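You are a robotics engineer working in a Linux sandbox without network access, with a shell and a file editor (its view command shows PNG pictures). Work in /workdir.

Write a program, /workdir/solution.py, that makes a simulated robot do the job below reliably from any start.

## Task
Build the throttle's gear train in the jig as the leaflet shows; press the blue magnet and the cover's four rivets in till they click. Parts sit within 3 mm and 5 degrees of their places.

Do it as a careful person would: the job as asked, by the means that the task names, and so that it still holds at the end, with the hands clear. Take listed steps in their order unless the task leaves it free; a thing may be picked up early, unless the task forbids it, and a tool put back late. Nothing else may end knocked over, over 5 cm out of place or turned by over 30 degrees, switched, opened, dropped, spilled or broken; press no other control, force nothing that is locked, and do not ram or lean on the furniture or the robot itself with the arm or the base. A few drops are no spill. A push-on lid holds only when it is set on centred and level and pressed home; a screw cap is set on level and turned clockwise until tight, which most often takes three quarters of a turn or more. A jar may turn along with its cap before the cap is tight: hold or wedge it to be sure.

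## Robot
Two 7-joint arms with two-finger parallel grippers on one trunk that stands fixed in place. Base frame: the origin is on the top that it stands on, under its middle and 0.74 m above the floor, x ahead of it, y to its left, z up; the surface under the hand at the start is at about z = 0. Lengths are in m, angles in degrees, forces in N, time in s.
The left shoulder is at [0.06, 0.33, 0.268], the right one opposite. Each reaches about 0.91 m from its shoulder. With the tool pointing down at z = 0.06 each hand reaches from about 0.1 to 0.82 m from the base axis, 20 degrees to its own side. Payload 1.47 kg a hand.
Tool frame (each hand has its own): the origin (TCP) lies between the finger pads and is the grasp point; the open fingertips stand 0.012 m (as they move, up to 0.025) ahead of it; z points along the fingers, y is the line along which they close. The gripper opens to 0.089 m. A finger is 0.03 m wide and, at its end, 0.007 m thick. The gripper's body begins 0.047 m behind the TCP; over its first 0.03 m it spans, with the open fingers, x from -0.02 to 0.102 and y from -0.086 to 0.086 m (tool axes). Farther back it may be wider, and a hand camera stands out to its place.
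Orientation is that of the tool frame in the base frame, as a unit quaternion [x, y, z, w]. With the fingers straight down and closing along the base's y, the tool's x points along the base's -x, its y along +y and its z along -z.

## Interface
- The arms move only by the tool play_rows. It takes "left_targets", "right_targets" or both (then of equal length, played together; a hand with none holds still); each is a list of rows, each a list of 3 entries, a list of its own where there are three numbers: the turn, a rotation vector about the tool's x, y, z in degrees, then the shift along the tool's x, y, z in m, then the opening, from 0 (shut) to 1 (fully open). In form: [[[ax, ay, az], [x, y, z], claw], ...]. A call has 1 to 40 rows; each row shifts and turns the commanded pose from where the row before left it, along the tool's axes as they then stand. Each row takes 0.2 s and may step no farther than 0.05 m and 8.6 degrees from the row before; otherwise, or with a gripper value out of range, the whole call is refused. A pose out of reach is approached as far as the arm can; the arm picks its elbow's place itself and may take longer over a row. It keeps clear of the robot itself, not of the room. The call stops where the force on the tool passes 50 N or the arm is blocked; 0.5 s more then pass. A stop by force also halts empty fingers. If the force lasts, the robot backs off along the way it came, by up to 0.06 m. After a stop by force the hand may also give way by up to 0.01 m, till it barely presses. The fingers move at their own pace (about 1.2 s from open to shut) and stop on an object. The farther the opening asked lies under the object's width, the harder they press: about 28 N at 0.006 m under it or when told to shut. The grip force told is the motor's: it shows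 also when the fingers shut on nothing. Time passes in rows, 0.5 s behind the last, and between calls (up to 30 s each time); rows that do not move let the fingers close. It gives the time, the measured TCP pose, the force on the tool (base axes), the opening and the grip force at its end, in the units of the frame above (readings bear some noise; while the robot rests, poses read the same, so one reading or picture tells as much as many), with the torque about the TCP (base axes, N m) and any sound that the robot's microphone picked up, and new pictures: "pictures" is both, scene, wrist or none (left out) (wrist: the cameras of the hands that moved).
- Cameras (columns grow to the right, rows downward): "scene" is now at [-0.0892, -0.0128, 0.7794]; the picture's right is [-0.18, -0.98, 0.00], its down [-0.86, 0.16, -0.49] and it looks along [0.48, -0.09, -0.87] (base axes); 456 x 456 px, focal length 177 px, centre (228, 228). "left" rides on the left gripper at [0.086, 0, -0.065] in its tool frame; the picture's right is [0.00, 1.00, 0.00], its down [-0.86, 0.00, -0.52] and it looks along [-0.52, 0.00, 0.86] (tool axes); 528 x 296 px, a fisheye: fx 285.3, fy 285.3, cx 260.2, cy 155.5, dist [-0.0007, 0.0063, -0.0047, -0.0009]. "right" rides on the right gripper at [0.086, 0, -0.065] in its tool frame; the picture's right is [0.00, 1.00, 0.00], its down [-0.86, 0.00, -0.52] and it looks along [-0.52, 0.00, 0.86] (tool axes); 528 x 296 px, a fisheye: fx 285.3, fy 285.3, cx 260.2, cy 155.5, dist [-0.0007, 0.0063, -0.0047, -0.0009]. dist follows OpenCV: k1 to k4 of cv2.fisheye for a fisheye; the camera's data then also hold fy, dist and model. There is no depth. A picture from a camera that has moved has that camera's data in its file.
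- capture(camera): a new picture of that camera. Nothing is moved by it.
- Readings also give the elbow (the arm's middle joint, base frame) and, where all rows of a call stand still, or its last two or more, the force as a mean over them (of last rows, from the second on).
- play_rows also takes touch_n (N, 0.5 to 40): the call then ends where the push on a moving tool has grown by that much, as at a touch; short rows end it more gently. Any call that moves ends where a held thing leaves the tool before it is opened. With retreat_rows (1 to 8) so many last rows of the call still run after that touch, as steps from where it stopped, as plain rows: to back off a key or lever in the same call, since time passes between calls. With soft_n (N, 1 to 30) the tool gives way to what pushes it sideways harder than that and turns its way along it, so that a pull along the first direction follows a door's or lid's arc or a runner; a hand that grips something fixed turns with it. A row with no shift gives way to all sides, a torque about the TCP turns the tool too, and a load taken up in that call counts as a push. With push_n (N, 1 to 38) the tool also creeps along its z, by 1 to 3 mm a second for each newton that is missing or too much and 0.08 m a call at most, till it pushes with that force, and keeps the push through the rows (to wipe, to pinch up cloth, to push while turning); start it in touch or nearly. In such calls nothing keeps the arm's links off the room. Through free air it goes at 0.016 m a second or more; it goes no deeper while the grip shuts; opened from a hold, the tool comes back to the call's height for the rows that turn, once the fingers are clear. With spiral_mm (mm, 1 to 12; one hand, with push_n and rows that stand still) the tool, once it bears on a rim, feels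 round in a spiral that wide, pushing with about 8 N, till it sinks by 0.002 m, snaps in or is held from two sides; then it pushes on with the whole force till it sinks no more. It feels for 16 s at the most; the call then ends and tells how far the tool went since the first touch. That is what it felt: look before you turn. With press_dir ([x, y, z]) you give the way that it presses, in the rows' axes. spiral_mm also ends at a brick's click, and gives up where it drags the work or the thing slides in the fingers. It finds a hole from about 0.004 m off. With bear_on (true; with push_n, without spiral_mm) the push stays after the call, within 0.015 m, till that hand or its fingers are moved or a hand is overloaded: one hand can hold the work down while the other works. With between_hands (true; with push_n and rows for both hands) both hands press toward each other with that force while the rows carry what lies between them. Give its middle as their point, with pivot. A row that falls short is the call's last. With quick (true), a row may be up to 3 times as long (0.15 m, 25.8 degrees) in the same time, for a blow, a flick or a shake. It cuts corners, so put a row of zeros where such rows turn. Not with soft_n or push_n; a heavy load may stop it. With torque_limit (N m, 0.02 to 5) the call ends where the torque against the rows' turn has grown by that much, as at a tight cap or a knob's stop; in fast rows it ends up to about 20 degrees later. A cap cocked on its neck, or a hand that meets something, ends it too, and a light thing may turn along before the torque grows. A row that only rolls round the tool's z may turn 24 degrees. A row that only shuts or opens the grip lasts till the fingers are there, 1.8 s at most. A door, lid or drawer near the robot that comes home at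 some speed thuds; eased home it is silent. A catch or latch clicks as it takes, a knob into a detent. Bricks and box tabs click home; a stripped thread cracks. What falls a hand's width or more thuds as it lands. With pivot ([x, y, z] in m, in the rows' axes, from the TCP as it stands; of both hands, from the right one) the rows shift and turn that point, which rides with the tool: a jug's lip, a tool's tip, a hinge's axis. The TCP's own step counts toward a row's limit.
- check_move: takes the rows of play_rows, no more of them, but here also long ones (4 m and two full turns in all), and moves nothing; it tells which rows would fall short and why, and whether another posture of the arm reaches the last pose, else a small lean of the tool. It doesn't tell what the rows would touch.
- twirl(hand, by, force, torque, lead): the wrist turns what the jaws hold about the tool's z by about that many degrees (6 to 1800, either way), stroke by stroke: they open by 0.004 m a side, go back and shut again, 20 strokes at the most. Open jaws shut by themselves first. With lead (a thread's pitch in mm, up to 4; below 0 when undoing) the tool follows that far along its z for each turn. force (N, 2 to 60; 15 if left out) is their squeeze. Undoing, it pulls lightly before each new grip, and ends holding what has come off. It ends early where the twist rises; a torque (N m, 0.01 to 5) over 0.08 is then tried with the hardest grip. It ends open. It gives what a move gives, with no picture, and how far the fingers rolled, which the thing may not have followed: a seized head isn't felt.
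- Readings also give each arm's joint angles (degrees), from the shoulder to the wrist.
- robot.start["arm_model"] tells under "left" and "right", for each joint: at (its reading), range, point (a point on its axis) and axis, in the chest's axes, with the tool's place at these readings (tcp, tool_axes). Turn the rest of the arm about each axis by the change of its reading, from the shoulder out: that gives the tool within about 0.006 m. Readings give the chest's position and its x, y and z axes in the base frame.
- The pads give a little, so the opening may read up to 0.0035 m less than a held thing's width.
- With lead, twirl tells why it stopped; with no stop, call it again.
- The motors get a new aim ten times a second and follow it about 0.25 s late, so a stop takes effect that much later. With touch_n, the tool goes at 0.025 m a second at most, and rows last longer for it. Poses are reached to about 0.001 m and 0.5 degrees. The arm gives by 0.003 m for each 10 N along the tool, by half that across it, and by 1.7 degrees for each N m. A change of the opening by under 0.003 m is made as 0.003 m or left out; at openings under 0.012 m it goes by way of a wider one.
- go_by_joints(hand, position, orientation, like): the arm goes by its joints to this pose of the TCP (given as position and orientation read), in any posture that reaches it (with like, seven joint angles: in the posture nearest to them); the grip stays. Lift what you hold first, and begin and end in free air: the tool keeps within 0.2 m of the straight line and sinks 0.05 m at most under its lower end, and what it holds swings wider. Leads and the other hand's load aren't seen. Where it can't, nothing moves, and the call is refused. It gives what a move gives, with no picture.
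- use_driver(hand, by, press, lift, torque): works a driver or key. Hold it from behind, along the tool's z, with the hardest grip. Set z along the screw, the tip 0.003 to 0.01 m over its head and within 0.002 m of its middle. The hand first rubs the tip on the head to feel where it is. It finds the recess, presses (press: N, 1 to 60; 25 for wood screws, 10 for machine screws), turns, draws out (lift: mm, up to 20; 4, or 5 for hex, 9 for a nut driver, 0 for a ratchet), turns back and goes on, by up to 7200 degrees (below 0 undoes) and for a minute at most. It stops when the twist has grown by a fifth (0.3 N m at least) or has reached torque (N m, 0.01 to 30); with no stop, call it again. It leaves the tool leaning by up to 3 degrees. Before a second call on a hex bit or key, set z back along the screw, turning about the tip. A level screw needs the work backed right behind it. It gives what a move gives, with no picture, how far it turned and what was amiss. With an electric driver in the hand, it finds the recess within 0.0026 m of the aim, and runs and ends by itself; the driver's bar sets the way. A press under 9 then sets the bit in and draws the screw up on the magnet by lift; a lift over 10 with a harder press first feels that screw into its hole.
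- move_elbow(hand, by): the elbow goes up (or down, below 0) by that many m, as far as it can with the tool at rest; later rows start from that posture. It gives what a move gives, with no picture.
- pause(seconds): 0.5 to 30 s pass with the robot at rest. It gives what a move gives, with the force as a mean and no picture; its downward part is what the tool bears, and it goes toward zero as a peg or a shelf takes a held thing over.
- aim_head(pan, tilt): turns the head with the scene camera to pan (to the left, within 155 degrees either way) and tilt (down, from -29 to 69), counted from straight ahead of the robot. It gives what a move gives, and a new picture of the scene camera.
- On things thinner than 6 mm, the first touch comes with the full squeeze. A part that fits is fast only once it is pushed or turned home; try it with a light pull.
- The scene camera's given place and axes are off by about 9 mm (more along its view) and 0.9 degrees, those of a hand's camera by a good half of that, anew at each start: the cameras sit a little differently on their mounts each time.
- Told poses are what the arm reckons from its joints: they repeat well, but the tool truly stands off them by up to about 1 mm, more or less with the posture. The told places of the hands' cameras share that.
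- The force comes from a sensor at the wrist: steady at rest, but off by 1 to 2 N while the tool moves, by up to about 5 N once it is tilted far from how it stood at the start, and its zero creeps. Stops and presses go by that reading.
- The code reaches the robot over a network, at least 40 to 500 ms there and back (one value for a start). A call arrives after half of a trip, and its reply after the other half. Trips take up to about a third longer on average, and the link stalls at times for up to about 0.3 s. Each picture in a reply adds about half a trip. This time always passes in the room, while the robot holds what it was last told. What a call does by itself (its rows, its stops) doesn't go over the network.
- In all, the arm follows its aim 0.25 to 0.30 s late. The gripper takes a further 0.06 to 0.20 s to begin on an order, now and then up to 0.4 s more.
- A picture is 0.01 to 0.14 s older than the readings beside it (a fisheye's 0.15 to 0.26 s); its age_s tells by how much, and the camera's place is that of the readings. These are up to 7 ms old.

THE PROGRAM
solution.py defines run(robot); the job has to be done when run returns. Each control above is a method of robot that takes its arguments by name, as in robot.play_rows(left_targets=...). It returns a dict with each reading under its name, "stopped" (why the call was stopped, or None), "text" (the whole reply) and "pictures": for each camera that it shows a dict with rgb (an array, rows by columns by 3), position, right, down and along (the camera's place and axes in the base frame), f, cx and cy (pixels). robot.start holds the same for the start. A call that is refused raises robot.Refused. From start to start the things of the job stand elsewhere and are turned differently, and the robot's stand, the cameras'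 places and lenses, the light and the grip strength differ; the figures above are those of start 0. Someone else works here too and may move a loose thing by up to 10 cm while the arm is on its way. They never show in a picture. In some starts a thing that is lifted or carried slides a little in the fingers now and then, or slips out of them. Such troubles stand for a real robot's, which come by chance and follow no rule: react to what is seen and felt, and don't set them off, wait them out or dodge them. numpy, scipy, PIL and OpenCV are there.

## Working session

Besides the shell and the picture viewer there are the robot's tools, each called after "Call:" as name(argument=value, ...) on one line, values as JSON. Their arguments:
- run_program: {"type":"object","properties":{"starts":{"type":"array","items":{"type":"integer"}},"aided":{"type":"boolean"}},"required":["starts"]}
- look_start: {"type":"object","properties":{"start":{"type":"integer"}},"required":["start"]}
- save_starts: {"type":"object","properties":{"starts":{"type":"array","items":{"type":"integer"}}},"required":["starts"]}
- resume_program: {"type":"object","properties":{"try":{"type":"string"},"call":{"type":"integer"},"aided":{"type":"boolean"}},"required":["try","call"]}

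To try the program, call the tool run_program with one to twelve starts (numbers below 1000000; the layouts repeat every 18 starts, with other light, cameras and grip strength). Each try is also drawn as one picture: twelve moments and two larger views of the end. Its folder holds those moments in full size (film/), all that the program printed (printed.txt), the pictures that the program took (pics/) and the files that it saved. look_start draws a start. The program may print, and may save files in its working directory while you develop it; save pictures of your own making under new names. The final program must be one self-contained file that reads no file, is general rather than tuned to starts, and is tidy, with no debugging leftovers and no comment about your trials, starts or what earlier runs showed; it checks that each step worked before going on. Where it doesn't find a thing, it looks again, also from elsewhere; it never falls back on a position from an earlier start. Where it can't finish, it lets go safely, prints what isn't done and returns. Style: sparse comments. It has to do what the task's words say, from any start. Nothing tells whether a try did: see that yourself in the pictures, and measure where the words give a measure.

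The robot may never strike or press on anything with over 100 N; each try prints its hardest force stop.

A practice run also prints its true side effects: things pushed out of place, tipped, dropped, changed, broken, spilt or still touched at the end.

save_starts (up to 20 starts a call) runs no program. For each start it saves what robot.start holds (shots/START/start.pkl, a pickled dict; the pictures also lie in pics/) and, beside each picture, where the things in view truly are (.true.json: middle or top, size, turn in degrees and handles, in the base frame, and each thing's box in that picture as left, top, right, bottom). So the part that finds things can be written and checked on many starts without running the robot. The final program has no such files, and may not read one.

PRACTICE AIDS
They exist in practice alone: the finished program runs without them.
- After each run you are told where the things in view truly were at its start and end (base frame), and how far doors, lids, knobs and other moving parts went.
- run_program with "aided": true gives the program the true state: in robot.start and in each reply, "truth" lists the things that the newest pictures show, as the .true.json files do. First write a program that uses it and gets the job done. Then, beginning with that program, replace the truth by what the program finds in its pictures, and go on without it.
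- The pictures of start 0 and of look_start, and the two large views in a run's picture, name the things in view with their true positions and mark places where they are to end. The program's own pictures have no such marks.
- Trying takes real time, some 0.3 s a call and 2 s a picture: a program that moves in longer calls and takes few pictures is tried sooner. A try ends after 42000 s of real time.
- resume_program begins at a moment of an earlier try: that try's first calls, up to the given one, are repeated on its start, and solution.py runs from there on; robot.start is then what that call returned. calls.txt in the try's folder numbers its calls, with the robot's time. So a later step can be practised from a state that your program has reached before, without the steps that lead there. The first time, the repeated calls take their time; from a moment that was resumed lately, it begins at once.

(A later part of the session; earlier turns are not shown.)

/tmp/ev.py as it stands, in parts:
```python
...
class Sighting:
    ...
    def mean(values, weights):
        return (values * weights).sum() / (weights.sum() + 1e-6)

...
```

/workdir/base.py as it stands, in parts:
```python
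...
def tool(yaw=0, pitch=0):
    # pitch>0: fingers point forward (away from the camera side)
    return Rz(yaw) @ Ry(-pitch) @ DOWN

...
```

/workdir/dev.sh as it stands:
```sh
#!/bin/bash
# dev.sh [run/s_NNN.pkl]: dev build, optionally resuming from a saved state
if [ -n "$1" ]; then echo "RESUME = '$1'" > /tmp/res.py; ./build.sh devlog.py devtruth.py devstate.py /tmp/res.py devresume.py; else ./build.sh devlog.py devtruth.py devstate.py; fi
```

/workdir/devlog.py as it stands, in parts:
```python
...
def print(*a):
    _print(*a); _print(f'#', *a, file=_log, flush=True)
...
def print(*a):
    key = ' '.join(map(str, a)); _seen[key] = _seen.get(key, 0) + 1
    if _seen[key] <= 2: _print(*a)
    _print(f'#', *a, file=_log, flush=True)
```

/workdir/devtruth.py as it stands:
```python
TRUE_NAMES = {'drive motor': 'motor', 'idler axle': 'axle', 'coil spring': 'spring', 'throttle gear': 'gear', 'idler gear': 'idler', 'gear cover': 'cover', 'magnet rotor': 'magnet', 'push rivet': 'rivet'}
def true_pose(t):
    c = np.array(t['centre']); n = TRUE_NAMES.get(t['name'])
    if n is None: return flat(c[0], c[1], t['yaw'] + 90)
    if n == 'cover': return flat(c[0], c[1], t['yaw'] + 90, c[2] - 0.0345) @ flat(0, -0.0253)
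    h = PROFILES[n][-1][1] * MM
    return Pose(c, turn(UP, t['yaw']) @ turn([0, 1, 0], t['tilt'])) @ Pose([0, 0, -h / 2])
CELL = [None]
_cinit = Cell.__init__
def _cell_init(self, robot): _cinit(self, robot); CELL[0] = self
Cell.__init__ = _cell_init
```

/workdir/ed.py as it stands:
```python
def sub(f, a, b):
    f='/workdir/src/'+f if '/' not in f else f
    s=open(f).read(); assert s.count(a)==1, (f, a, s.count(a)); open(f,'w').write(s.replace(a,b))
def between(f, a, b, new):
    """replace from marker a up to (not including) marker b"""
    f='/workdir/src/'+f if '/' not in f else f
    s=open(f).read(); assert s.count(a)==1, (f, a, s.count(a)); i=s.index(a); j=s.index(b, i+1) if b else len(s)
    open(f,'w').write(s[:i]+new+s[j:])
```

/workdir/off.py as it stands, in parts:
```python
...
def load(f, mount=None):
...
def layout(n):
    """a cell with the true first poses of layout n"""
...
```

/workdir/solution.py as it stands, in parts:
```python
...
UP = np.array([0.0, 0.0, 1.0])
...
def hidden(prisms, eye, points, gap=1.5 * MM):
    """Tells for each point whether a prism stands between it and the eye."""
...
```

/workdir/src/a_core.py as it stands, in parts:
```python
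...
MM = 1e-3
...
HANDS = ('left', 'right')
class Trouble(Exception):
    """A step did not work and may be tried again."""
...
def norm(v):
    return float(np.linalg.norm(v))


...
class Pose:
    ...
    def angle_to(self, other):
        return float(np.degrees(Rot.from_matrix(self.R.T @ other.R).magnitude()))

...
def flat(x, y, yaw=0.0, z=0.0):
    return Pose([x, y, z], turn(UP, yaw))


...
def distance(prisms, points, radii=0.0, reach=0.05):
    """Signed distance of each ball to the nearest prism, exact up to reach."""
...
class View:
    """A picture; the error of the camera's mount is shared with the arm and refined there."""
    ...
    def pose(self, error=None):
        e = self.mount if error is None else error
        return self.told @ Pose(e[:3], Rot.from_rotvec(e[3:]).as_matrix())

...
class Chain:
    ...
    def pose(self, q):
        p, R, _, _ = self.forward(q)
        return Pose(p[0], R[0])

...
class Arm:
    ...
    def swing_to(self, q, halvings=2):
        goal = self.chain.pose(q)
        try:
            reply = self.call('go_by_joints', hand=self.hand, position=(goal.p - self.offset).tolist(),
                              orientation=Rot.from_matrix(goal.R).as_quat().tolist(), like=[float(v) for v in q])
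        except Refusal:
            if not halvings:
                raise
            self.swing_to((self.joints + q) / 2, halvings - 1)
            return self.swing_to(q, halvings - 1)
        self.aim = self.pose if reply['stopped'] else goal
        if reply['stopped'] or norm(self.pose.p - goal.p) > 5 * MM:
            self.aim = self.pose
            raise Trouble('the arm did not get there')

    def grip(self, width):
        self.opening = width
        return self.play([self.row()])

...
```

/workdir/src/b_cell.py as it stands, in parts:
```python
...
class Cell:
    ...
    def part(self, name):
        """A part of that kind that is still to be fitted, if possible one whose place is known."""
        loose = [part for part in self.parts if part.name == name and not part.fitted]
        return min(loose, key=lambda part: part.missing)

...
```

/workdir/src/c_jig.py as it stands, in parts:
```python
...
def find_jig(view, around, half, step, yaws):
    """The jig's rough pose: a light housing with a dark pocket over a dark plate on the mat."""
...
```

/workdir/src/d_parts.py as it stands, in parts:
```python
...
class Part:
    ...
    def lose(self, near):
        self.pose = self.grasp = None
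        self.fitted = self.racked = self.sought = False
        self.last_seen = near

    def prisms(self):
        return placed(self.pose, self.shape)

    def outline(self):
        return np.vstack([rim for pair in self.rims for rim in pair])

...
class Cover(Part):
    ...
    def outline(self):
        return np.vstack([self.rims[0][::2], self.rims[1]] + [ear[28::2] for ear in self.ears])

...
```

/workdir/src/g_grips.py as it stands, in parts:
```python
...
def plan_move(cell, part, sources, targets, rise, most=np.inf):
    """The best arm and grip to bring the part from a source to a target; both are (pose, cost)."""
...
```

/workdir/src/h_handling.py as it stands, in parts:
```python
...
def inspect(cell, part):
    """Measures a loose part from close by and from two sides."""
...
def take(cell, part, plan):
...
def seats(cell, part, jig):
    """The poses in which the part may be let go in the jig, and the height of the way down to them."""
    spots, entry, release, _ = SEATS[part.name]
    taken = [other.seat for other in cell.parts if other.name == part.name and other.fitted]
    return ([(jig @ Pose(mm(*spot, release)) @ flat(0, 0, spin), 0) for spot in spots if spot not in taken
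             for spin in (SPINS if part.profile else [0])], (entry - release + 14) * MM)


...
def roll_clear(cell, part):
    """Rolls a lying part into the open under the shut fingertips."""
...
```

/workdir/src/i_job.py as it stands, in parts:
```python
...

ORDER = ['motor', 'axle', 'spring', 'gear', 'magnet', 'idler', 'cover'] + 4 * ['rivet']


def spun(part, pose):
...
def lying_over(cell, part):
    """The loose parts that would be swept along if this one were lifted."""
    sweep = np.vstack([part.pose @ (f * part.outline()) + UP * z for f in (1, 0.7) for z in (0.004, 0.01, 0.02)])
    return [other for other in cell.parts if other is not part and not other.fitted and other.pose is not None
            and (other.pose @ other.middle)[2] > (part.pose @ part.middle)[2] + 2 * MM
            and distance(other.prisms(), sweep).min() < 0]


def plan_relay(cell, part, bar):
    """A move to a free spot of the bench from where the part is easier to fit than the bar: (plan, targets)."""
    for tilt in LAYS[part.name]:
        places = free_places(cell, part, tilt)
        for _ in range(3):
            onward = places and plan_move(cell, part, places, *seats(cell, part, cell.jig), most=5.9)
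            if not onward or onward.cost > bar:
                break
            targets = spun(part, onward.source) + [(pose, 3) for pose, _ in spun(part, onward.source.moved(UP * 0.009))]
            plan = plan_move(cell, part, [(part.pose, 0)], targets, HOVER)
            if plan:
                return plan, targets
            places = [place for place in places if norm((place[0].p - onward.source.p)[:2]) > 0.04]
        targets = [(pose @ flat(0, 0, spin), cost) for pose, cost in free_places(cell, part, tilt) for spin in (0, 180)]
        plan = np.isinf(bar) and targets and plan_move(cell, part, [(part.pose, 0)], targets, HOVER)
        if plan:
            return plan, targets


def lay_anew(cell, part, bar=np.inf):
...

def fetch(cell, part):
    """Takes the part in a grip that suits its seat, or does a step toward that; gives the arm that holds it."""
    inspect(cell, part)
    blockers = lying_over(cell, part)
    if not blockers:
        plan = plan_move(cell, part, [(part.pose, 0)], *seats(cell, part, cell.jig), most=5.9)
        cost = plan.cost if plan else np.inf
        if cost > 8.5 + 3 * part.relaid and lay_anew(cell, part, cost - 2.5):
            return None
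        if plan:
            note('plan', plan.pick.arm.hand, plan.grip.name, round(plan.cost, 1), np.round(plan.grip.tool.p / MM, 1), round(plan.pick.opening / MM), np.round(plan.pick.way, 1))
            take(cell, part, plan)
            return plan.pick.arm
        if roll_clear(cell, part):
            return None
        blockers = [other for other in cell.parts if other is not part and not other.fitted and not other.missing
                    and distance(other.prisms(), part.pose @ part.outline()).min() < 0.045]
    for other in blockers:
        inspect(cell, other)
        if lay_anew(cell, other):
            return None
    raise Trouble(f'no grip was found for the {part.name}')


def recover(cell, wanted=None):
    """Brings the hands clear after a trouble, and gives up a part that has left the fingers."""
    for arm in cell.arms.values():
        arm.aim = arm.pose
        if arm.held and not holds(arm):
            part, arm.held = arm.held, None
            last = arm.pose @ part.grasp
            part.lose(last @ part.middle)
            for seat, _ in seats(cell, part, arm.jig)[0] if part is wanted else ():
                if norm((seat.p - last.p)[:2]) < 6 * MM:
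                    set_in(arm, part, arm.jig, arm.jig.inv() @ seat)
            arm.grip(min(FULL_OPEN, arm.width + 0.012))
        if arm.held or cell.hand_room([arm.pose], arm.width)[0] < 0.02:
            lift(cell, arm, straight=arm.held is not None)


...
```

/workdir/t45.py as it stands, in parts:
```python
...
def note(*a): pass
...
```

View /workdir/v/m.png

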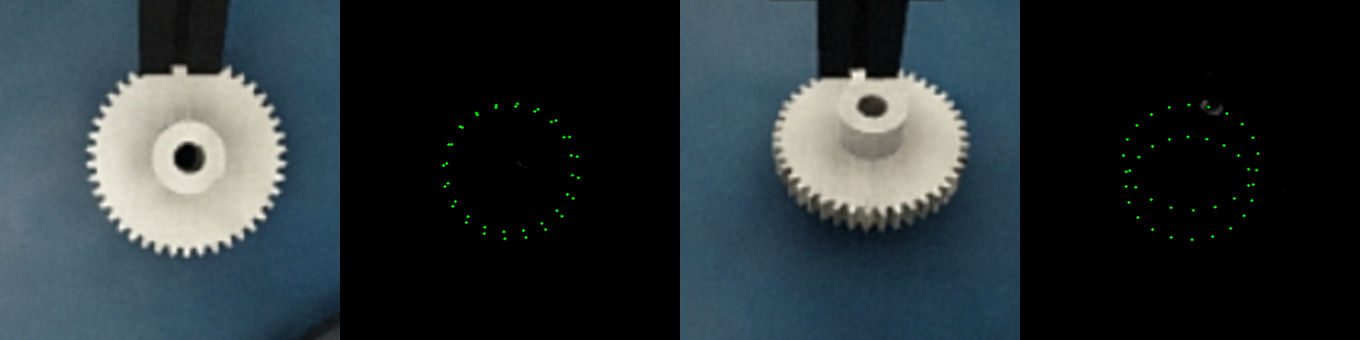

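```bash
cd /workdir && python3 - <<'E'
from ed import *
between('i_job.py', 'def fetch(cell, part):', 'def recover(', '''def uncover(cell, part):
    """Moves one of the wide parts under which a missing part may lie."""
    wide = [other for other in cell.parts if other.name in WIDE and other.pose is not None
            and not other.fitted and not other.relaid]
    wide.sort(key=lambda other: WIDE.index(other.name) if part.last_seen is None else norm(other.pose.p - part.last_seen))
    for other in wide:
        inspect(cell, other)
        spot = other.pose @ other.middle
        if lay_anew(cell, other):
            part.lose(spot)
            return True
    return False


def fetch(cell, part):
    """Takes the part in a grip that suits its seat, or does a step toward that; gives the arm that holds it."""
    if part.missing and part.sought and uncover(cell, part):
        return None
    if part.missing or not lying_over(cell, part):
        inspect(cell, part)
    blockers = lying_over(cell, part)
    if not blockers:
        plan = plan_move(cell, part, [(part.pose, 0)], *seats(cell, part, cell.jig), most=5.9)
        cost = plan.cost if plan else np.inf
        if cost > 8.5 + 3 * part.relaid and lay_anew(cell, part, cost - 2.5):
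            return None
        if plan:
            note('plan', plan.pick.arm.hand, plan.grip.name, round(plan.cost, 1), np.round(plan.grip.tool.p / MM, 1), round(plan.pick.opening / MM), np.round(plan.pick.way, 1))
            take(cell, part, plan)
            return plan.pick.arm
        if roll_clear(cell, part):
            return None
        blockers = [other for other in cell.parts if other is not part and not other.fitted and not other.missing
                    and distance(other.prisms(), part.pose @ part.outline()).min() < 0.045]
    for other in blockers:
        inspect(cell, other)
        if lay_anew(cell, other):
            return None
    raise Trouble(f'no grip was found for the {part.name}')


''')
sub('i_job.py', "+ 4 * ['rivet']\n", "+ 4 * ['rivet']\nWIDE = ('idler', 'gear', 'cover')\n")
sub('a_core.py', "raise Trouble('the arm did not get there')", "raise Trouble(f\"the arm stopped short: {reply['stopped'] or 'out of reach'}\".split(';')[0])")
E
grep -E "FAIL|NOWAY|NOVIEW" /tmp/t45.log; wc -l /tmp/t45.log
```

```text
17 188 motor[131. 183.]: relay:motor(29, 2)3 | rivet[119.  80.]: relay:rivet(14, 7)7 | rivet[ 230. -143.]: relay:rivet(6, 6)12 | rivet[ 73. 228.]: roll NOWAY-pick relay:rivet(28, 5)21 | rivet[ 149. -207.]: relay:rivet(26, 6)14
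30 201 rivet[ 142. -264.]: roll roll FAIL | rivet[ 90. 106.]: relay:rivet(14, 7)10 | rivet[  94. -200.]: relay:rivet(14, 4)6
24 /tmp/t45.log
```

```bash
cd /workdir && python3 - <<'E'
from ed import *
sub('i_job.py', "    if part.missing or not lying_over(cell, part):\n", "    if part.missing or not covered(cell, part):\n")
sub('i_job.py', "def plan_relay(", '''def covered(cell, part):
    middle = part.pose @ part.middle
    return any(hidden(other.prisms(), middle + UP, middle[None])[0] for other in lying_over(cell, part))


def plan_relay(''')
sub('i_job.py', """    wide.sort(key=lambda other: WIDE.index(other.name) if part.last_seen is None else norm(other.pose.p - part.last_seen))
    for other in wide:
""", """    near = part.last_seen
    for other in sorted(wide, key=lambda other: WIDE.index(other.name) if near is None else norm(other.pose.p - near)):
""")
E
./dev.sh; grep -l "devdrop\|DROP_P" runs/*/solution.py | cut -d/ -f2 | cut -c1-3 | uniq | tr '\n' ' '; echo; grep -H "left the tool" runs/0[1-9]*/log.txt | sed 's/runs.//; s/.log.txt//' | cut -c1-150; cat devdrop.py
```

```text
032 
023_start11:79 t130.6 c22 r166 l line<take<fetch<fit_part 5  p [301.0, 447.1, 106.5] F [0.1, 0.2, 0.1] w 0.0 g 21.6  stopped in row 5 (left hand): the
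023_start8:49 t88.3 c22 r120 r swing_to<follow<travel<carry   p [250.8, 206.9, 160.5] F [-0.6, 0.0, -0.2] w 20.9 g 0.0 J[ 34  29  43  99 -22  61  30] 
031_start24:60 t101.2 c23 r106 l line<lift<take<fetch 9 {'touch_n': 10} p [304.2, 412.9, 110.0] F [0.3, -0.1, -0.4] w 20.8 g 0.1  stopped in row 9 (le
032_start31:91 t199.5 c37 r208 l line<lift<take<lay_anew 9 {'touch_n': 10} p [542.8, 354.9, 76.3] F [0.7, -0.2, -0.4] w 20.3 g 0.1  stopped in row 9 (
032_start31:132 t279.8 c53 r292 l swing_to<follow<travel<carry   p [375.2, 66.8, 203.2] F [-0.2, -0.1, 0.1] w 20.3 g 0.0 J[ 41 -10   0 132   0  58 -81
033_start30:141 t285.6 c9 r212 l swing_to<follow<travel<carry   p [372.2, 112.3, 72.3] F [0.0, 0.3, 0.2] w 0.0 g 22.7 J[ 37   0  -2 146   0  34   5] h
033_start30:159 t319.6 c18 r251 l swing_to<follow<travel<carry   p [339.0, 126.9, 71.5] F [0.2, 0.3, 0.1] w 0.0 g 22.7 J[ 37  -7  -1 154  -1  32   8] 
033_start30:228 t477.2 c63 r418 l swing_to<follow<travel<carry   p [374.9, 112.4, 71.9] F [-0.4, 0.2, -0.1] w 0.0 g 23.1 J[ 34   0   1 146   0  34   5
033_start30:262 t548.9 c80 r494 r grip<take<lay_anew<fetch 1  p [373.6, 125.4, 29.1] F [0.1, -0.1, 1.0] w 0.0 g 23.2  stopped in row 1 (right hand): t
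034_start30:150 t305.7 c11 r41 r line<lay<lay_anew<fetch 9 {'touch_n': 4} p [366.1, 96.3, 52.3] F [-0.1, -0.5, 0.0] w 0.0 g 22.1  stopped in row 1 (ri
034_start30:177 t365.1 c20 r85 r swing_to<follow<travel<carry   p [336.0, 66.6, 131.2] F [0.6, 0.2, 1.3] w 0.0 g 23.2 J[ 58  14  -2 115  -5  58 -30] s
037_start54:276 t541.3 c169 r595 l line<lift<take<fetch 9 {'touch_n': 10} p [275.0, 167.2, 78.2] F [0.3, -0.1, -0.7] w 6.4 g 0.0  stopped in row 9 (le
037_start54:343 t683.8 c268 r819 r line<lift<take<fetch 9 {'touch_n': 10} p [434.5, -424.7, 107.8] F [-0.5, 0.0, 1.7] w 11.2 g 0.1  stopped in row 6 (
037_start54:358 t703.7 c270 r838 r line<lift<take<fetch 9 {'touch_n': 10} p [435.4, -424.9, 119.4] F [-0.3, 0.3, 1.1] w 26.0 g 0.1  stopped in row 9 (
038_start73:135 t278.7 c47 r279 l swing_to<follow<travel<carry   p [353.4, 28.4, 155.3] F [1.2, -1.3, 0.0] w 0.0 g 20.1 J[ 36  -4  10 134   0  50  -9]
038_start73:635 t1299.3 c210 r1280 r swing_to<follow<travel<carry   p [395.1, -212.2, 172.2] F [0.4, -0.3, 0.6] w 10.7 g 0.1 J[  20  -19    0  146    
038_start74:140 t287.0 c41 r293 l swing_to<follow<travel<carry   p [212.6, 33.9, 140.5] F [-0.1, -0.4, -0.3] w 22.3 g 0.1 J[ 20 -16  41 144  12  59  -
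# dev only: lets chosen parts fall once on their way to the jig
import random
_carry0 = carry
_dropped = set()
def carry(cell, arm, targets, rise):
    part = arm.held
    rnd = random.Random(hash(round(float(cell.jig.p[0]) * 1e5)) + cell.parts.index(part) + DROP_SEED)
    if id(part) not in _dropped and part.name in DROP_NAMES and rnd.random() < DROP_P:
        _dropped.add(id(part))
        found = put_stations(cell, part, part.grasp.inv(), part.width, targets, rise, [arm], least=-1.5 * MM)
        if found:
            cell.park(cell.other(arm))
            stops = cell.route(arm, found[0].posture)
            if stops:
                f = rnd.random() * len(stops); k = int(f)
                for q in stops[:k]: arm.swing_to(q)
                q = arm.joints + (stops[k] - arm.joints) * (f - k)
                if np.abs(q - arm.joints).max() > 1: arm.swing_to(q)
                keep = arm.opening
                arm.grip(min(FULL_OPEN, part.width + 0.008)); arm.grip(keep)
                note('DROP', part.name, np.round(cell.jig.inv() @ arm.pose.p / MM))
                check_hold(arm)
    return _carry0(cell, arm, targets, rise)
```

Call:
save_starts(starts=[1000,1001,1002,1003,1004,1005,1006,1007,1008,1009,1010,1011,1012,1013,1014,1015,1016,1017,1018,1019])

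```text
shots/1000: start.pkl, pics/000_scene.true.json, pics/000_right.true.json, pics/000_left.true.json
shots/1001: start.pkl, pics/000_scene.true.json, pics/000_right.true.json, pics/000_left.true.json
shots/1002: start.pkl, pics/000_scene.true.json, pics/000_right.true.json, pics/000_left.true.json
shots/1003: start.pkl, pics/000_scene.true.json, pics/000_right.true.json, pics/000_left.true.json
shots/1004: start.pkl, pics/000_scene.true.json, pics/000_right.true.json, pics/000_left.true.json
shots/1005: start.pkl, pics/000_scene.true.json, pics/000_right.true.json, pics/000_left.true.json
shots/1006: start.pkl, pics/000_scene.true.json, pics/000_right.true.json, pics/000_left.true.json
shots/1007: start.pkl, pics/000_scene.true.json, pics/000_right.true.json, pics/000_left.true.json
shots/1008: start.pkl, pics/000_scene.true.json, pics/000_right.true.json, pics/000_left.true.json
shots/1009: start.pkl, pics/000_scene.true.json, pics/000_right.true.json, pics/000_left.true.json
shots/1010: start.pkl, pics/000_scene.true.json, pics/000_right.true.json, pics/000_left.true.json
shots/1011: start.pkl, pics/000_scene.true.json, pics/000_right.true.json, pics/000_left.true.json
shots/1012: start.pkl, pics/000_scene.true.json, pics/000_right.true.json, pics/000_left.true.json
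shots/1013: start.pkl, pics/000_scene.true.json, pics/000_right.true.json, pics/000_left.true.json
shots/1014: start.pkl, pics/000_scene.true.json, pics/000_right.true.json, pics/000_left.true.json
shots/1015: start.pkl, pics/000_scene.true.json, pics/000_right.true.json, pics/000_left.true.json
shots/1016: start.pkl, pics/000_scene.true.json, pics/000_right.true.json, pics/000_left.true.json
shots/1017: start.pkl, pics/000_scene.true.json, pics/000_right.true.json, pics/000_left.true.json
shots/1018: start.pkl, pics/000_scene.true.json, pics/000_right.true.json, pics/000_left.true.json
shots/1019: start.pkl, pics/000_scene.true.json, pics/000_right.true.json, pics/000_left.true.json
```

Call:
save_starts(starts=[1020,1021,1022,1023,1024,1025,1026,1027,1028,1029,1030,1031,1032,1033,1034,1035,1036,1037,1038,1039])

```text
shots/1020: start.pkl, pics/000_scene.true.json, pics/000_right.true.json, pics/000_left.true.json
shots/1021: start.pkl, pics/000_scene.true.json, pics/000_right.true.json, pics/000_left.true.json
shots/1022: start.pkl, pics/000_scene.true.json, pics/000_right.true.json, pics/000_left.true.json
shots/1023: start.pkl, pics/000_scene.true.json, pics/000_right.true.json, pics/000_left.true.json
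shots/1024: start.pkl, pics/000_scene.true.json, pics/000_right.true.json, pics/000_left.true.json
shots/1025: start.pkl, pics/000_scene.true.json, pics/000_right.true.json, pics/000_left.true.json
shots/1026: start.pkl, pics/000_scene.true.json, pics/000_right.true.json, pics/000_left.true.json
shots/1027: start.pkl, pics/000_scene.true.json, pics/000_right.true.json, pics/000_left.true.json
shots/1028: start.pkl, pics/000_scene.true.json, pics/000_right.true.json, pics/000_left.true.json
shots/1029: start.pkl, pics/000_scene.true.json, pics/000_right.true.json, pics/000_left.true.json
shots/1030: start.pkl, pics/000_scene.true.json, pics/000_right.true.json, pics/000_left.true.json
shots/1031: start.pkl, pics/000_scene.true.json, pics/000_right.true.json, pics/000_left.true.json
shots/1032: start.pkl, pics/000_scene.true.json, pics/000_right.true.json, pics/000_left.true.json
shots/1033: start.pkl, pics/000_scene.true.json, pics/000_right.true.json, pics/000_left.true.json
shots/1034: start.pkl, pics/000_scene.true.json, pics/000_right.true.json, pics/000_left.true.json
shots/1035: start.pkl, pics/000_scene.true.json, pics/000_right.true.json, pics/000_left.true.json
shots/1036: start.pkl, pics/000_scene.true.json, pics/000_right.true.json, pics/000_left.true.json
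shots/1037: start.pkl, pics/000_scene.true.json, pics/000_right.true.json, pics/000_left.true.json
shots/1038: start.pkl, pics/000_scene.true.json, pics/000_right.true.json, pics/000_left.true.json
shots/1039: start.pkl, pics/000_scene.true.json, pics/000_right.true.json, pics/000_left.true.json
```

Call:
save_starts(starts=[1040,1041,1042,1043,1044,1045,1046,1047,1048,1049,1050,1051,1052,1053,1054,1055,1056,1057,1058,1059])

```text
shots/1040: start.pkl, pics/000_scene.true.json, pics/000_right.true.json, pics/000_left.true.json
shots/1041: start.pkl, pics/000_scene.true.json, pics/000_right.true.json, pics/000_left.true.json
shots/1042: start.pkl, pics/000_scene.true.json, pics/000_right.true.json, pics/000_left.true.json
shots/1043: start.pkl, pics/000_scene.true.json, pics/000_right.true.json, pics/000_left.true.json
shots/1044: start.pkl, pics/000_scene.true.json, pics/000_right.true.json, pics/000_left.true.json
shots/1045: start.pkl, pics/000_scene.true.json, pics/000_right.true.json, pics/000_left.true.json
shots/1046: start.pkl, pics/000_scene.true.json, pics/000_right.true.json, pics/000_left.true.json
shots/1047: start.pkl, pics/000_scene.true.json, pics/000_right.true.json, pics/000_left.true.json
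shots/1048: start.pkl, pics/000_scene.true.json, pics/000_right.true.json, pics/000_left.true.json
shots/1049: start.pkl, pics/000_scene.true.json, pics/000_right.true.json, pics/000_left.true.json
shots/1050: start.pkl, pics/000_scene.true.json, pics/000_right.true.json, pics/000_left.true.json
shots/1051: start.pkl, pics/000_scene.true.json, pics/000_right.true.json, pics/000_left.true.json
shots/1052: start.pkl, pics/000_scene.true.json, pics/000_right.true.json, pics/000_left.true.json
shots/1053: start.pkl, pics/000_scene.true.json, pics/000_right.true.json, pics/000_left.true.json
shots/1054: start.pkl, pics/000_scene.true.json, pics/000_right.true.json, pics/000_left.true.json
shots/1055: start.pkl, pics/000_scene.true.json, pics/000_right.true.json, pics/000_left.true.json
shots/1056: start.pkl, pics/000_scene.true.json, pics/000_right.true.json, pics/000_left.true.json
shots/1057: start.pkl, pics/000_scene.true.json, pics/000_right.true.json, pics/000_left.true.json
shots/1058: start.pkl, pics/000_scene.true.json, pics/000_right.true.json, pics/000_left.true.json
shots/1059: start.pkl, pics/000_scene.true.json, pics/000_right.true.json, pics/000_left.true.json
```

```bash
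cd /workdir && cat > t47.py <<'E'
# light extremes and station finding over saved starts
from off import *
import os
rows=[]
ref={}
for n in sorted(int(d) for d in os.listdir('shots') if d.isdigit()):
    st=pickle.load(open(f'shots/{n}/start.pkl','rb'))
    v=View(st['pictures']['scene'],np.zeros(6))
    _,rough=find_jig(v,flat(0.35,0),(0.27,0.45),0.005,range(-80,81,6)); sc,jig=find_jig(v,rough,0.03,0.003,range(-12,13,2))
    ref.setdefault(n%18,layout(n%18).jig) if n%18 not in ref else None
    err=norm((jig.p-ref[n%18].p)[:2])*1e3; ye=jig.angle_to(ref[n%18])
    r=[n,sc,err,ye]
    for h in HANDS:
        rgb=st['pictures'][h]['rgb'].astype(np.float32); R,G,B=rgb.transpose(2,0,1)
        mat=(B>1.3*R)&(G>1.1*R)&(B>G)&(B<1.7*G)&(G>25)
        m=np.median(rgb[mat],0); g=rgb.mean(2); hp=g-cv2.GaussianBlur(g,(0,0),1.5)
        inner=cv2.erode(mat.astype(np.uint8),np.ones((7,7)))>0
        lap=np.abs(cv2.Laplacian(cv2.GaussianBlur(g,(0,0),0.6),cv2.CV_32F)); grad=np.hypot(cv2.Sobel(g,cv2.CV_32F,1,0),cv2.Sobel(g,cv2.CV_32F,0,1))
        r+=[mat.mean(),m[1],m[0]/m[1],m[2]/m[1],np.median(np.abs(hp[inner]))*1.48/m[1]*100,np.percentile(lap,99)/np.percentile(grad,99)*100]
    rows.append(r)
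A=np.array(rows); np.save('/tmp/light.npy',A)
names='n score err yaw'.split()+[h+k for h in 'LR' for k in ('mat','g','r/g','b/g','noise','sharp')]
for j,k in enumerate(names[1:],1):
    o=np.argsort(A[:,j]); print(k,'median',round(np.median(A[:,j]),2),'low',[(int(A[i,0]),round(A[i,j],2)) for i in o[:3]],'high',[(int(A[i,0]),round(A[i,j],2)) for i in o[-3:]])
E
OMP_NUM_THREADS=1 python3 t47.py | sed 's/np.float64//g'
```

```text
score median 1.88 low [(1024, (1.67)), (1033, (1.7)), (1051, (1.74))] high [(5, (1.96)), (1040, (1.97)), (1047, (1.98))]
err median 12.04 low [(1035, (1.9)), (1024, (3.22)), (10, (3.34))] high [(15, (22.32)), (1052, (23.47)), (1055, (24.22))]
yaw median 1.89 low [(1001, (0.0)), (12, (0.01)), (1002, (0.01))] high [(1052, (4.14)), (15, (4.16)), (6, (4.23))]
Lmat median 0.55 low [(1018, (0.32)), (1020, (0.33)), (1036, (0.41))] high [(1023, (0.63)), (1043, (0.66)), (1025, (0.87))]
Lg median 69.0 low [(1028, (49.0)), (1009, (54.0)), (1059, (54.0))] high [(13, (85.0)), (1017, (85.0)), (9, (85.0))]
Lr/g median 0.62 low [(1025, (0.47)), (1027, (0.52)), (1033, (0.54))] high [(17, (0.68)), (1001, (0.68)), (1018, (0.68))]
Lb/g median 1.3 low [(1003, (1.22)), (1006, (1.23)), (1012, (1.23))] high [(13, (1.42)), (1025, (1.5)), (1027, (1.54))]
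Lnoise median 1.62 low [(1043, (0.7)), (1052, (0.78)), (1017, (0.79))] high [(1030, (3.29)), (1018, (3.43)), (1059, (3.46))]
Lsharp median 10.37 low [(1050, (7.55)), (1014, (7.66)), (13, (8.14))] high [(1059, (12.75)), (3, (12.78)), (1054, (12.83))]
Rmat median 0.55 low [(11, (0.23)), (8, (0.24)), (1037, (0.35))] high [(1048, (0.62)), (1042, (0.62)), (1005, (0.66))]
Rg median 66.0 low [(1016, (46.0)), (1027, (51.0)), (1022, (56.0))] high [(10, (85.0)), (1000, (88.0)), (1054, (88.0))]
Rr/g median 0.62 low [(1033, (0.53)), (1005, (0.53)), (1055, (0.55))] high [(1014, (0.67)), (1047, (0.67)), (17, (0.67))]
Rb/g median 1.31 low [(1000, (1.2)), (1031, (1.23)), (1006, (1.23))] high [(1033, (1.46)), (1046, (1.46)), (1027, (1.51))]
Rnoise median 1.51 low [(1052, (0.82)), (1019, (0.83)), (1048, (0.85))] high [(1027, (3.32)), (1028, (3.47)), (1016, (4.56))]
Rsharp median 10.28 low [(2, (7.46)), (1058, (7.52)), (1025, (7.56))] high [(15, (12.33)), (1023, (12.43)), (1039, (13.13))]
```

Call:
run_program(starts=[1016,1027,1028,1025,1033,1059], aided=true)

```text
start 1016: the program ran to its end; ended at 828 s after 473 calls; force stops 0; side effects: none; picture: runs/042_start1016/film.png
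truly, at the start (base frame, m): drive motor middle [0.253, 0.206, 0.032], turned 175.0 degrees; idler axle middle [0.3, 0.395, 0.029], turned -90.0 degrees; coil spring middle [0.388, 0.26, 0.006], turned 99.0 degrees; throttle gear middle [0.169, 0.272, 0.008], turned 138.0 degrees; idler gear middle [0.141, 0.146, 0.014], turned -136.0 degrees; gear cover middle [0.278, -0.255, 0.035], turned 75.0 degrees; magnet rotor middle [0.417, 0.196, 0.007], turned 120.0 degrees; push rivet middle [0.25, -0.078, 0.007], turned -111.0 degrees; push rivet middle [0.404, -0.194, 0.007], turned 105.0 degrees; push rivet middle [0.25, -0.142, 0.007], turned -76.0 degrees; push rivet middle [0.38, -0.09, 0.007], turned -42.0 degrees; gear train leaflet middle [0.56, 0.03, 0.133], turned -85.0 degrees
truly, at the end (base frame, m): gear cover middle [0.26, 0.073, 0.113], turned -90.0 degrees; push rivet middle [0.303, 0.109, 0.102], turned 0.0 degrees; push rivet middle [0.208, 0.047, 0.102], turned -129.0 degrees; push rivet middle [0.312, 0.047, 0.102], turned -30.0 degrees
The gear train is built; the magnet and all four rivets clicked.

start 1027: the program ran to its end; ended at 986 s after 551 calls; force stops 0; side effects: none; picture: runs/042_start1027/film.png
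truly, at the start (base frame, m): drive motor middle [0.23, 0.006, 0.032], turned 37.0 degrees; idler axle middle [0.35, 0.245, 0.029], turned -90.0 degrees; throttle gear middle [0.185, 0.085, 0.008], turned 38.0 degrees; idler gear middle [0.274, 0.064, 0.014], turned -43.0 degrees; gear cover middle [0.395, -0.278, 0.035], turned -31.0 degrees; magnet rotor middle [0.226, -0.123, 0.007], turned -19.0 degrees; push rivet middle [0.304, -0.422, 0.007], turned -35.0 degrees; push rivet middle [0.112, -0.095, 0.007], turned 82.0 degrees; push rivet middle [0.277, -0.506, 0.007], turned 177.0 degrees; push rivet middle [0.136, 0.015, 0.007], turned 13.0 degrees; gear train leaflet middle [0.621, -0.003, 0.133], turned -92.0 degrees
truly, at the end (base frame, m): gear cover middle [0.31, -0.078, 0.113], turned -90.0 degrees; push rivet middle [0.258, -0.103, 0.102], turned 136.0 degrees; push rivet middle [0.353, -0.041, 0.102], turned 46.0 degrees; push rivet middle [0.267, -0.041, 0.102], turned 150.0 degrees; push rivet middle [0.362, -0.103, 0.102], turned 16.0 degrees
The gear train is built; the magnet and all four rivets clicked.

start 1028: the program ran to its end; ended at 842 s after 489 calls; force stops 0; side effects: none; picture: runs/042_start1028/film.png
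truly, at the start (base frame, m): drive motor middle [0.247, 0.141, 0.032], turned -120.0 degrees; idler axle middle [0.35, 0.345, 0.029], turned -90.0 degrees; coil spring middle [0.204, 0.047, 0.006], turned -161.0 degrees; throttle gear middle [0.474, 0.281, 0.008], turned 88.0 degrees; idler gear middle [0.385, 0.131, 0.014], turned -134.0 degrees; gear cover middle [0.409, -0.305, 0.035], turned 158.0 degrees; magnet rotor middle [0.465, -0.193, 0.007], turned -79.0 degrees; push rivet middle [0.199, -0.353, 0.007], turned -118.0 degrees; push rivet middle [0.119, 0.023, 0.007], turned -87.0 degrees; push rivet middle [0.211, -0.077, 0.007], turned 115.0 degrees; push rivet middle [0.291, -0.248, 0.007], turned -120.0 degrees; gear train leaflet middle [0.617, -0.017, 0.133], turned -90.0 degrees
truly, at the end (base frame, m): gear cover middle [0.31, 0.022, 0.113], turned -90.0 degrees; push rivet middle [0.267, 0.059, 0.102], turned -164.0 degrees; push rivet middle [0.362, -0.003, 0.102], turned -29.0 degrees; push rivet middle [0.353, 0.059, 0.102], turned -32.0 degrees; push rivet middle [0.258, -0.003, 0.102], turned 147.0 degrees
The gear train is built; the magnet and all four rivets clicked.

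start 1025: the program ran to its end; ended at 1063 s after 541 calls; force stops 0; side effects: none; picture: runs/042_start1025/film.png
truly, at the start (base frame, m): drive motor middle [0.143, 0.185, 0.032], turned 35.0 degrees; idler axle middle [0.3, 0.445, 0.029], turned -90.0 degrees; coil spring middle [0.106, -0.025, 0.006], turned -157.0 degrees; throttle gear middle [0.167, 0.404, 0.008], turned -85.0 degrees; idler gear middle [0.348, 0.381, 0.014], turned -111.0 degrees; gear cover middle [0.409, -0.176, 0.035], turned -44.0 degrees; magnet rotor middle [0.086, 0.057, 0.007], turned -34.0 degrees; push rivet middle [0.072, 0.162, 0.007], turned -12.0 degrees; push rivet middle [0.278, -0.172, 0.007], turned 18.0 degrees; push rivet middle [0.137, 0.028, 0.007], turned 58.0 degrees; push rivet middle [0.333, -0.041, 0.007], turned 173.0 degrees; gear train leaflet middle [0.544, 0.152, 0.133], turned -87.0 degrees
truly, at the end (base frame, m): gear cover middle [0.26, 0.123, 0.113], turned -90.0 degrees; push rivet middle [0.208, 0.097, 0.102], turned 180.0 degrees; push rivet middle [0.217, 0.159, 0.102], turned 15.0 degrees; push rivet middle [0.312, 0.097, 0.102], turned 75.0 degrees; push rivet middle [0.303, 0.159, 0.102], turned 45.0 degrees
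idler: the idler is not between the fingers
rivet: the rivet is not between the fingers
The gear train is built; the magnet and all four rivets clicked.

start 1033: the program ran to its end; ended at 1108 s after 568 calls; force stops 0; side effects: none; picture: runs/042_start1033/film.png
truly, at the start (base frame, m): drive motor middle [0.37, 0.242, 0.032], turned 112.0 degrees; idler axle middle [0.3, 0.295, 0.029], turned -90.0 degrees; coil spring middle [0.172, 0.094, 0.006], turned 149.0 degrees; throttle gear middle [0.078, 0.209, 0.008], turned -13.0 degrees; idler gear middle [0.188, 0.01, 0.014], turned -167.0 degrees; gear cover middle [0.383, -0.376, 0.035], turned -87.0 degrees; magnet rotor middle [0.114, -0.048, 0.007], turned 162.0 degrees; push rivet middle [0.187, -0.038, 0.007], turned 155.0 degrees; push rivet middle [0.348, -0.133, 0.007], turned 19.0 degrees; push rivet middle [0.343, -0.194, 0.007], turned -35.0 degrees; push rivet middle [0.422, -0.116, 0.007], turned 64.0 degrees; gear train leaflet middle [0.562, -0.029, 0.133], turned -90.0 degrees
truly, at the end (base frame, m): gear cover middle [0.26, -0.027, 0.113], turned -90.0 degrees; push rivet middle [0.217, 0.009, 0.102], turned 136.0 degrees; push rivet middle [0.312, -0.053, 0.102], turned 30.0 degrees; push rivet middle [0.303, 0.009, 0.102], turned -15.0 degrees; push rivet middle [0.208, -0.053, 0.102], turned -121.0 degrees
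cover: the cover has moved
rivet: the arm stopped short: stopped (left hand): the held thing left the tool
The gear train is built; the magnet and all four rivets clicked.

start 1059: the program ran to its end; ended at 986 s after 521 calls; force stops 0; side effects: none; picture: runs/042_start1059/film.png
truly, at the start (base frame, m): drive motor middle [0.302, 0.261, 0.032], turned -78.0 degrees; idler axle middle [0.4, 0.445, 0.029], turned -90.0 degrees; coil spring middle [0.273, 0.133, 0.006], turned 162.0 degrees; throttle gear middle [0.475, 0.37, 0.008], turned -9.0 degrees; idler gear middle [0.507, 0.199, 0.014], turned -57.0 degrees; gear cover middle [0.448, -0.201, 0.035], turned 58.0 degrees; magnet rotor middle [0.265, 0.076, 0.007], turned 35.0 degrees; push rivet middle [0.452, -0.051, 0.007], turned 104.0 degrees; push rivet middle [0.188, -0.023, 0.007], turned 66.0 degrees; push rivet middle [0.236, 0.231, 0.007], turned -25.0 degrees; push rivet middle [0.181, 0.185, 0.007], turned -54.0 degrees
truly, at the end (base frame, m): gear cover middle [0.36, 0.123, 0.113], turned -90.0 degrees; push rivet middle [0.308, 0.097, 0.102], turned 180.0 degrees; push rivet middle [0.317, 0.159, 0.102], turned -176.0 degrees; push rivet middle [0.412, 0.097, 0.102], turned -19.0 degrees
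The gear train is built; the magnet and all four rivets clicked.
```

```bash
cd /workdir && for s in 1016 1059; do grep "# pressed" runs/042_start$s/log.txt | tail -1 | cut -c1-250; done; python3 sm.py 042 | grep -v "level\|relay rivet"; grep -E "FAIL|NOWAY|NOVIEW" /tmp/t45.log | cut -c1-250; wc -l /tmp/t45.log
```

```text
# pressed [([42.5, 61.4, 102.0], 0, 0.0), ([-52.6, -0.4, 102.0], 0, -129.0), ([51.4, -0.6, 102.0], 0, -30.0), ([-43.5, 61.6, 102.0], 0, -150.0)]
# pressed [([-52.5, -0.1, 102.0], 0, 180.0), ([-43.6, 62.0, 102.0], 0, -176.0), ([42.4, 62.1, 102.0], 0, -1.0), ([51.5, 0.1, 102.0], 0, -19.0)]
== 042_start1016
98 # gripped v_098_see_gripped axle 0.82 0.09 [-0.5 -0.   0.1] TRUE [ 2.5 -0.6 -0.7] tilt 0/0
157 # hover gear 0.93 1.0 [-4.51  3.21  0.  ] err [-5.3  3.7  0. ] tilt 0/0 yaw 1/138.0 False
161 # gripped v_161_see_gripped gear 0.61 0.9 [-32.1  -0.   32.3] TRUE [ 0.6  0.6 -0.6] tilt 0/0
165 # held v_165_insert gear 0.66 0.9 [-2.5  0.  -2.5] 0.13 TRUE [-0.3  1.1 -1.2] tilt 0/0
257 # gripped v_257_see_gripped cover 0.98 0.73 [-0.3  0.  -0. ] TRUE [-1.5 -3.  -0.5] tilt 0/0
260 # held v_260_insert cover 0.96 0.33 [-0.  -0.  -2.5] 0.79 TRUE [-1.4  1.  -0.9] tilt 0/0
285 # gripped v_285_see_gripped rivet 0.95 0.74 [-0.4 -0.   0. ] TRUE [-1.3 -2.5  0.1] tilt 90/90
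288 # held v_288_lay rivet 0.86 0.83 [-0.  -0.  -3.3] 0.79 TRUE [-1.6 -2.3 -1.2] tilt 90/90
299 # hover rivet 0.99 1.0 [-0.2  -0.74  0.  ] err [-2.6 -1.7 -0. ] tilt 90/90 yaw 60/-30.0 True
303 # gripped v_303_see_gripped rivet 0.93 0.7 [-0.1  0.  -0.1] TRUE [-1.6 -2.5 -1.7] tilt 90/90
399 # hover rivet 0.98 1.0 [-2.71 -1.06 -0.  ] err [-2.8 -1.4 -0. ] tilt 90/90 yaw 61/-30.0 True
403 # gripped v_403_see_gripped rivet 0.93 0.68 [0.6 0.  1. ] TRUE [-1.1 -2.5 -1.9] tilt 90/90
468 # The gear train is built; the magnet and all four rivets clicked.
   end 470
== 042_start1025
69 # relay motor left (29, 2) 3.3 48 [0.39 0.03 0.  ] 0
184 # gripped v_184_see_gripped gear 0.91 0.9 [-5.   0.   2.9] TRUE [ 1.1 -0.2 -0.6] tilt 0/0
188 # held v_188_insert gear 0.77 0.87 [-1.7  0.  -3. ] 0.37 TRUE [ 1.  -0.3 -0.3] tilt 0/0
193 # in TRUE [3.  0.3 2.3] tilt 0/1
252 # idler: the idler is not between the fingers
363 # rivet: the rivet is not between the fingers
378 # aslant [45.  0.  0.]
464 # held v_464_insert rivet 0.91 0.75 [1.7 0.  3. ] 0.26 TRUE [0.7 0.1 2.3] tilt 0/0
519 # held v_519_insert rivet 0.89 0.7 [ 0.5 -0.   0.9] 0.26 TRUE [-1.9 -0.5  2.8] tilt 1/0
536 # The gear train is built; the magnet and all four rivets clicked.
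   end 538
== 042_start1027
164 # relay idler left (14, 0) 2.5 48 [0.45 0.06 0.  ] 0
171 # aslant [-39.  22.   0.]
256 # aslant [-22.  39.   0.]
548 # The gear train is built; the magnet and all four rivets clicked.
   end 550
== 042_start1028
103 # gripped v_103_see_gripped axle 0.42 0.0 [-4.4 -0.   0. ] TRUE [-0.3 -0.5  0. ] tilt 1/0
107 # held v_107_insert axle 0.22 0.02 [0.  0.  2.6] 0.73 TRUE [ 0.4 -0.1 -0.4] tilt 1/0
435 # aslant [45.  0.  0.]
441 # held v_441_lay rivet 0.93 0.71 [-6.7  0.   6.7] 1.0 TRUE [0.2 0.3 0.2] tilt 90/90
486 # The gear train is built; the magnet and all four rivets clicked.
   end 489
== 042_start1033
159 # hover gear 0.92 1.0 [-2.02  4.76  0.  ] err [-2.   4.7  0. ] tilt 0/0 yaw 3/-13.0 False
163 # gripped v_163_see_gripped gear 0.79 0.97 [-28.4   0.   28.4] TRUE [-0.2  0.4  0.2] tilt 0/0
238 # gripped v_238_see_gripped idler 0.64 0.0 [-9.1  0.  -2.4] TRUE [-0.1  0.2 -0.6] tilt 0/0
238 # aslant [-22.  39.   0.]
266 # hover cover 0.64 0.95 [ 20.74 -18.54   0.  ] err [-15.   38.4  -0.5] tilt 0/0 yaw 11/-86.0 True
266 # cover: the cover has moved
393 # roll rivet right [-14.   7.  -2.] [ 0.24 -0.11 -0.97]
405 # roll rivet left [-14.   7.  -2.] [ 0.23 -0.11 -0.97]
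426 # roll rivet right [-25.  12.  -4.] [-0.01 -0.55 -0.84]
     (x2)
518 # hover rivet 0.98 1.0 [-2.66  2.51  0.  ] err [-2.6  1.2 -0. ] tilt 90/90 yaw -117/64.0 True
525 525 t1027.0 c289 r1200 l swing_to<follow<travel<carry   p [3 ...  g 0.0 J[ 61   6   5 122 -56  44   5] heard: thud | stopped (left hand): the held thing left the tool; th
525 # OTHER POSTURE [ 71. -26.   0. 162. -85.  18. -76.] [ 61.   6.   5. 122. -56.  44.   5.]
525 # rivet: the arm stopped short: stopped (left hand): the held thing left the tool
566 # The gear train is built; the magnet and all four rivets clicked.
   end 568
== 042_start1059
199 # inspect magnet 0.13 err [244.3 -30.4  42.8] tilt 90/0 yaw 153/38.0
476 # gripped v_476_see_gripped rivet 0.89 0.65 [-0.1  0.   0. ] TRUE [ 2.4 -0.4 -0. ] tilt 90/90
479 # held v_479_lay rivet 0.87 0.67 [0.  0.  0.6] 0.64 TRUE [2.8 0.1 0.1] tilt 90/90
518 # The gear train is built; the magnet and all four rivets clicked.
   end 521
17 188 motor[131. 183.]: relay:motor(29, 2)3 | rivet[119.  80.]: relay:rivet(14, 7)7 | rivet[ 230. -143.]: relay:rivet(6, 6)12 | rivet[ 73. 228.]: roll NOWAY-pick relay:rivet(28, 5)21 | rivet[ 149. -207.]: relay:rivet(26, 6)14
30 201 rivet[ 142. -264.]: roll roll FAIL | rivet[ 90. 106.]: relay:rivet(14, 7)10 | rivet[  94. -200.]: relay:rivet(14, 4)6
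54 /tmp/t45.log
```

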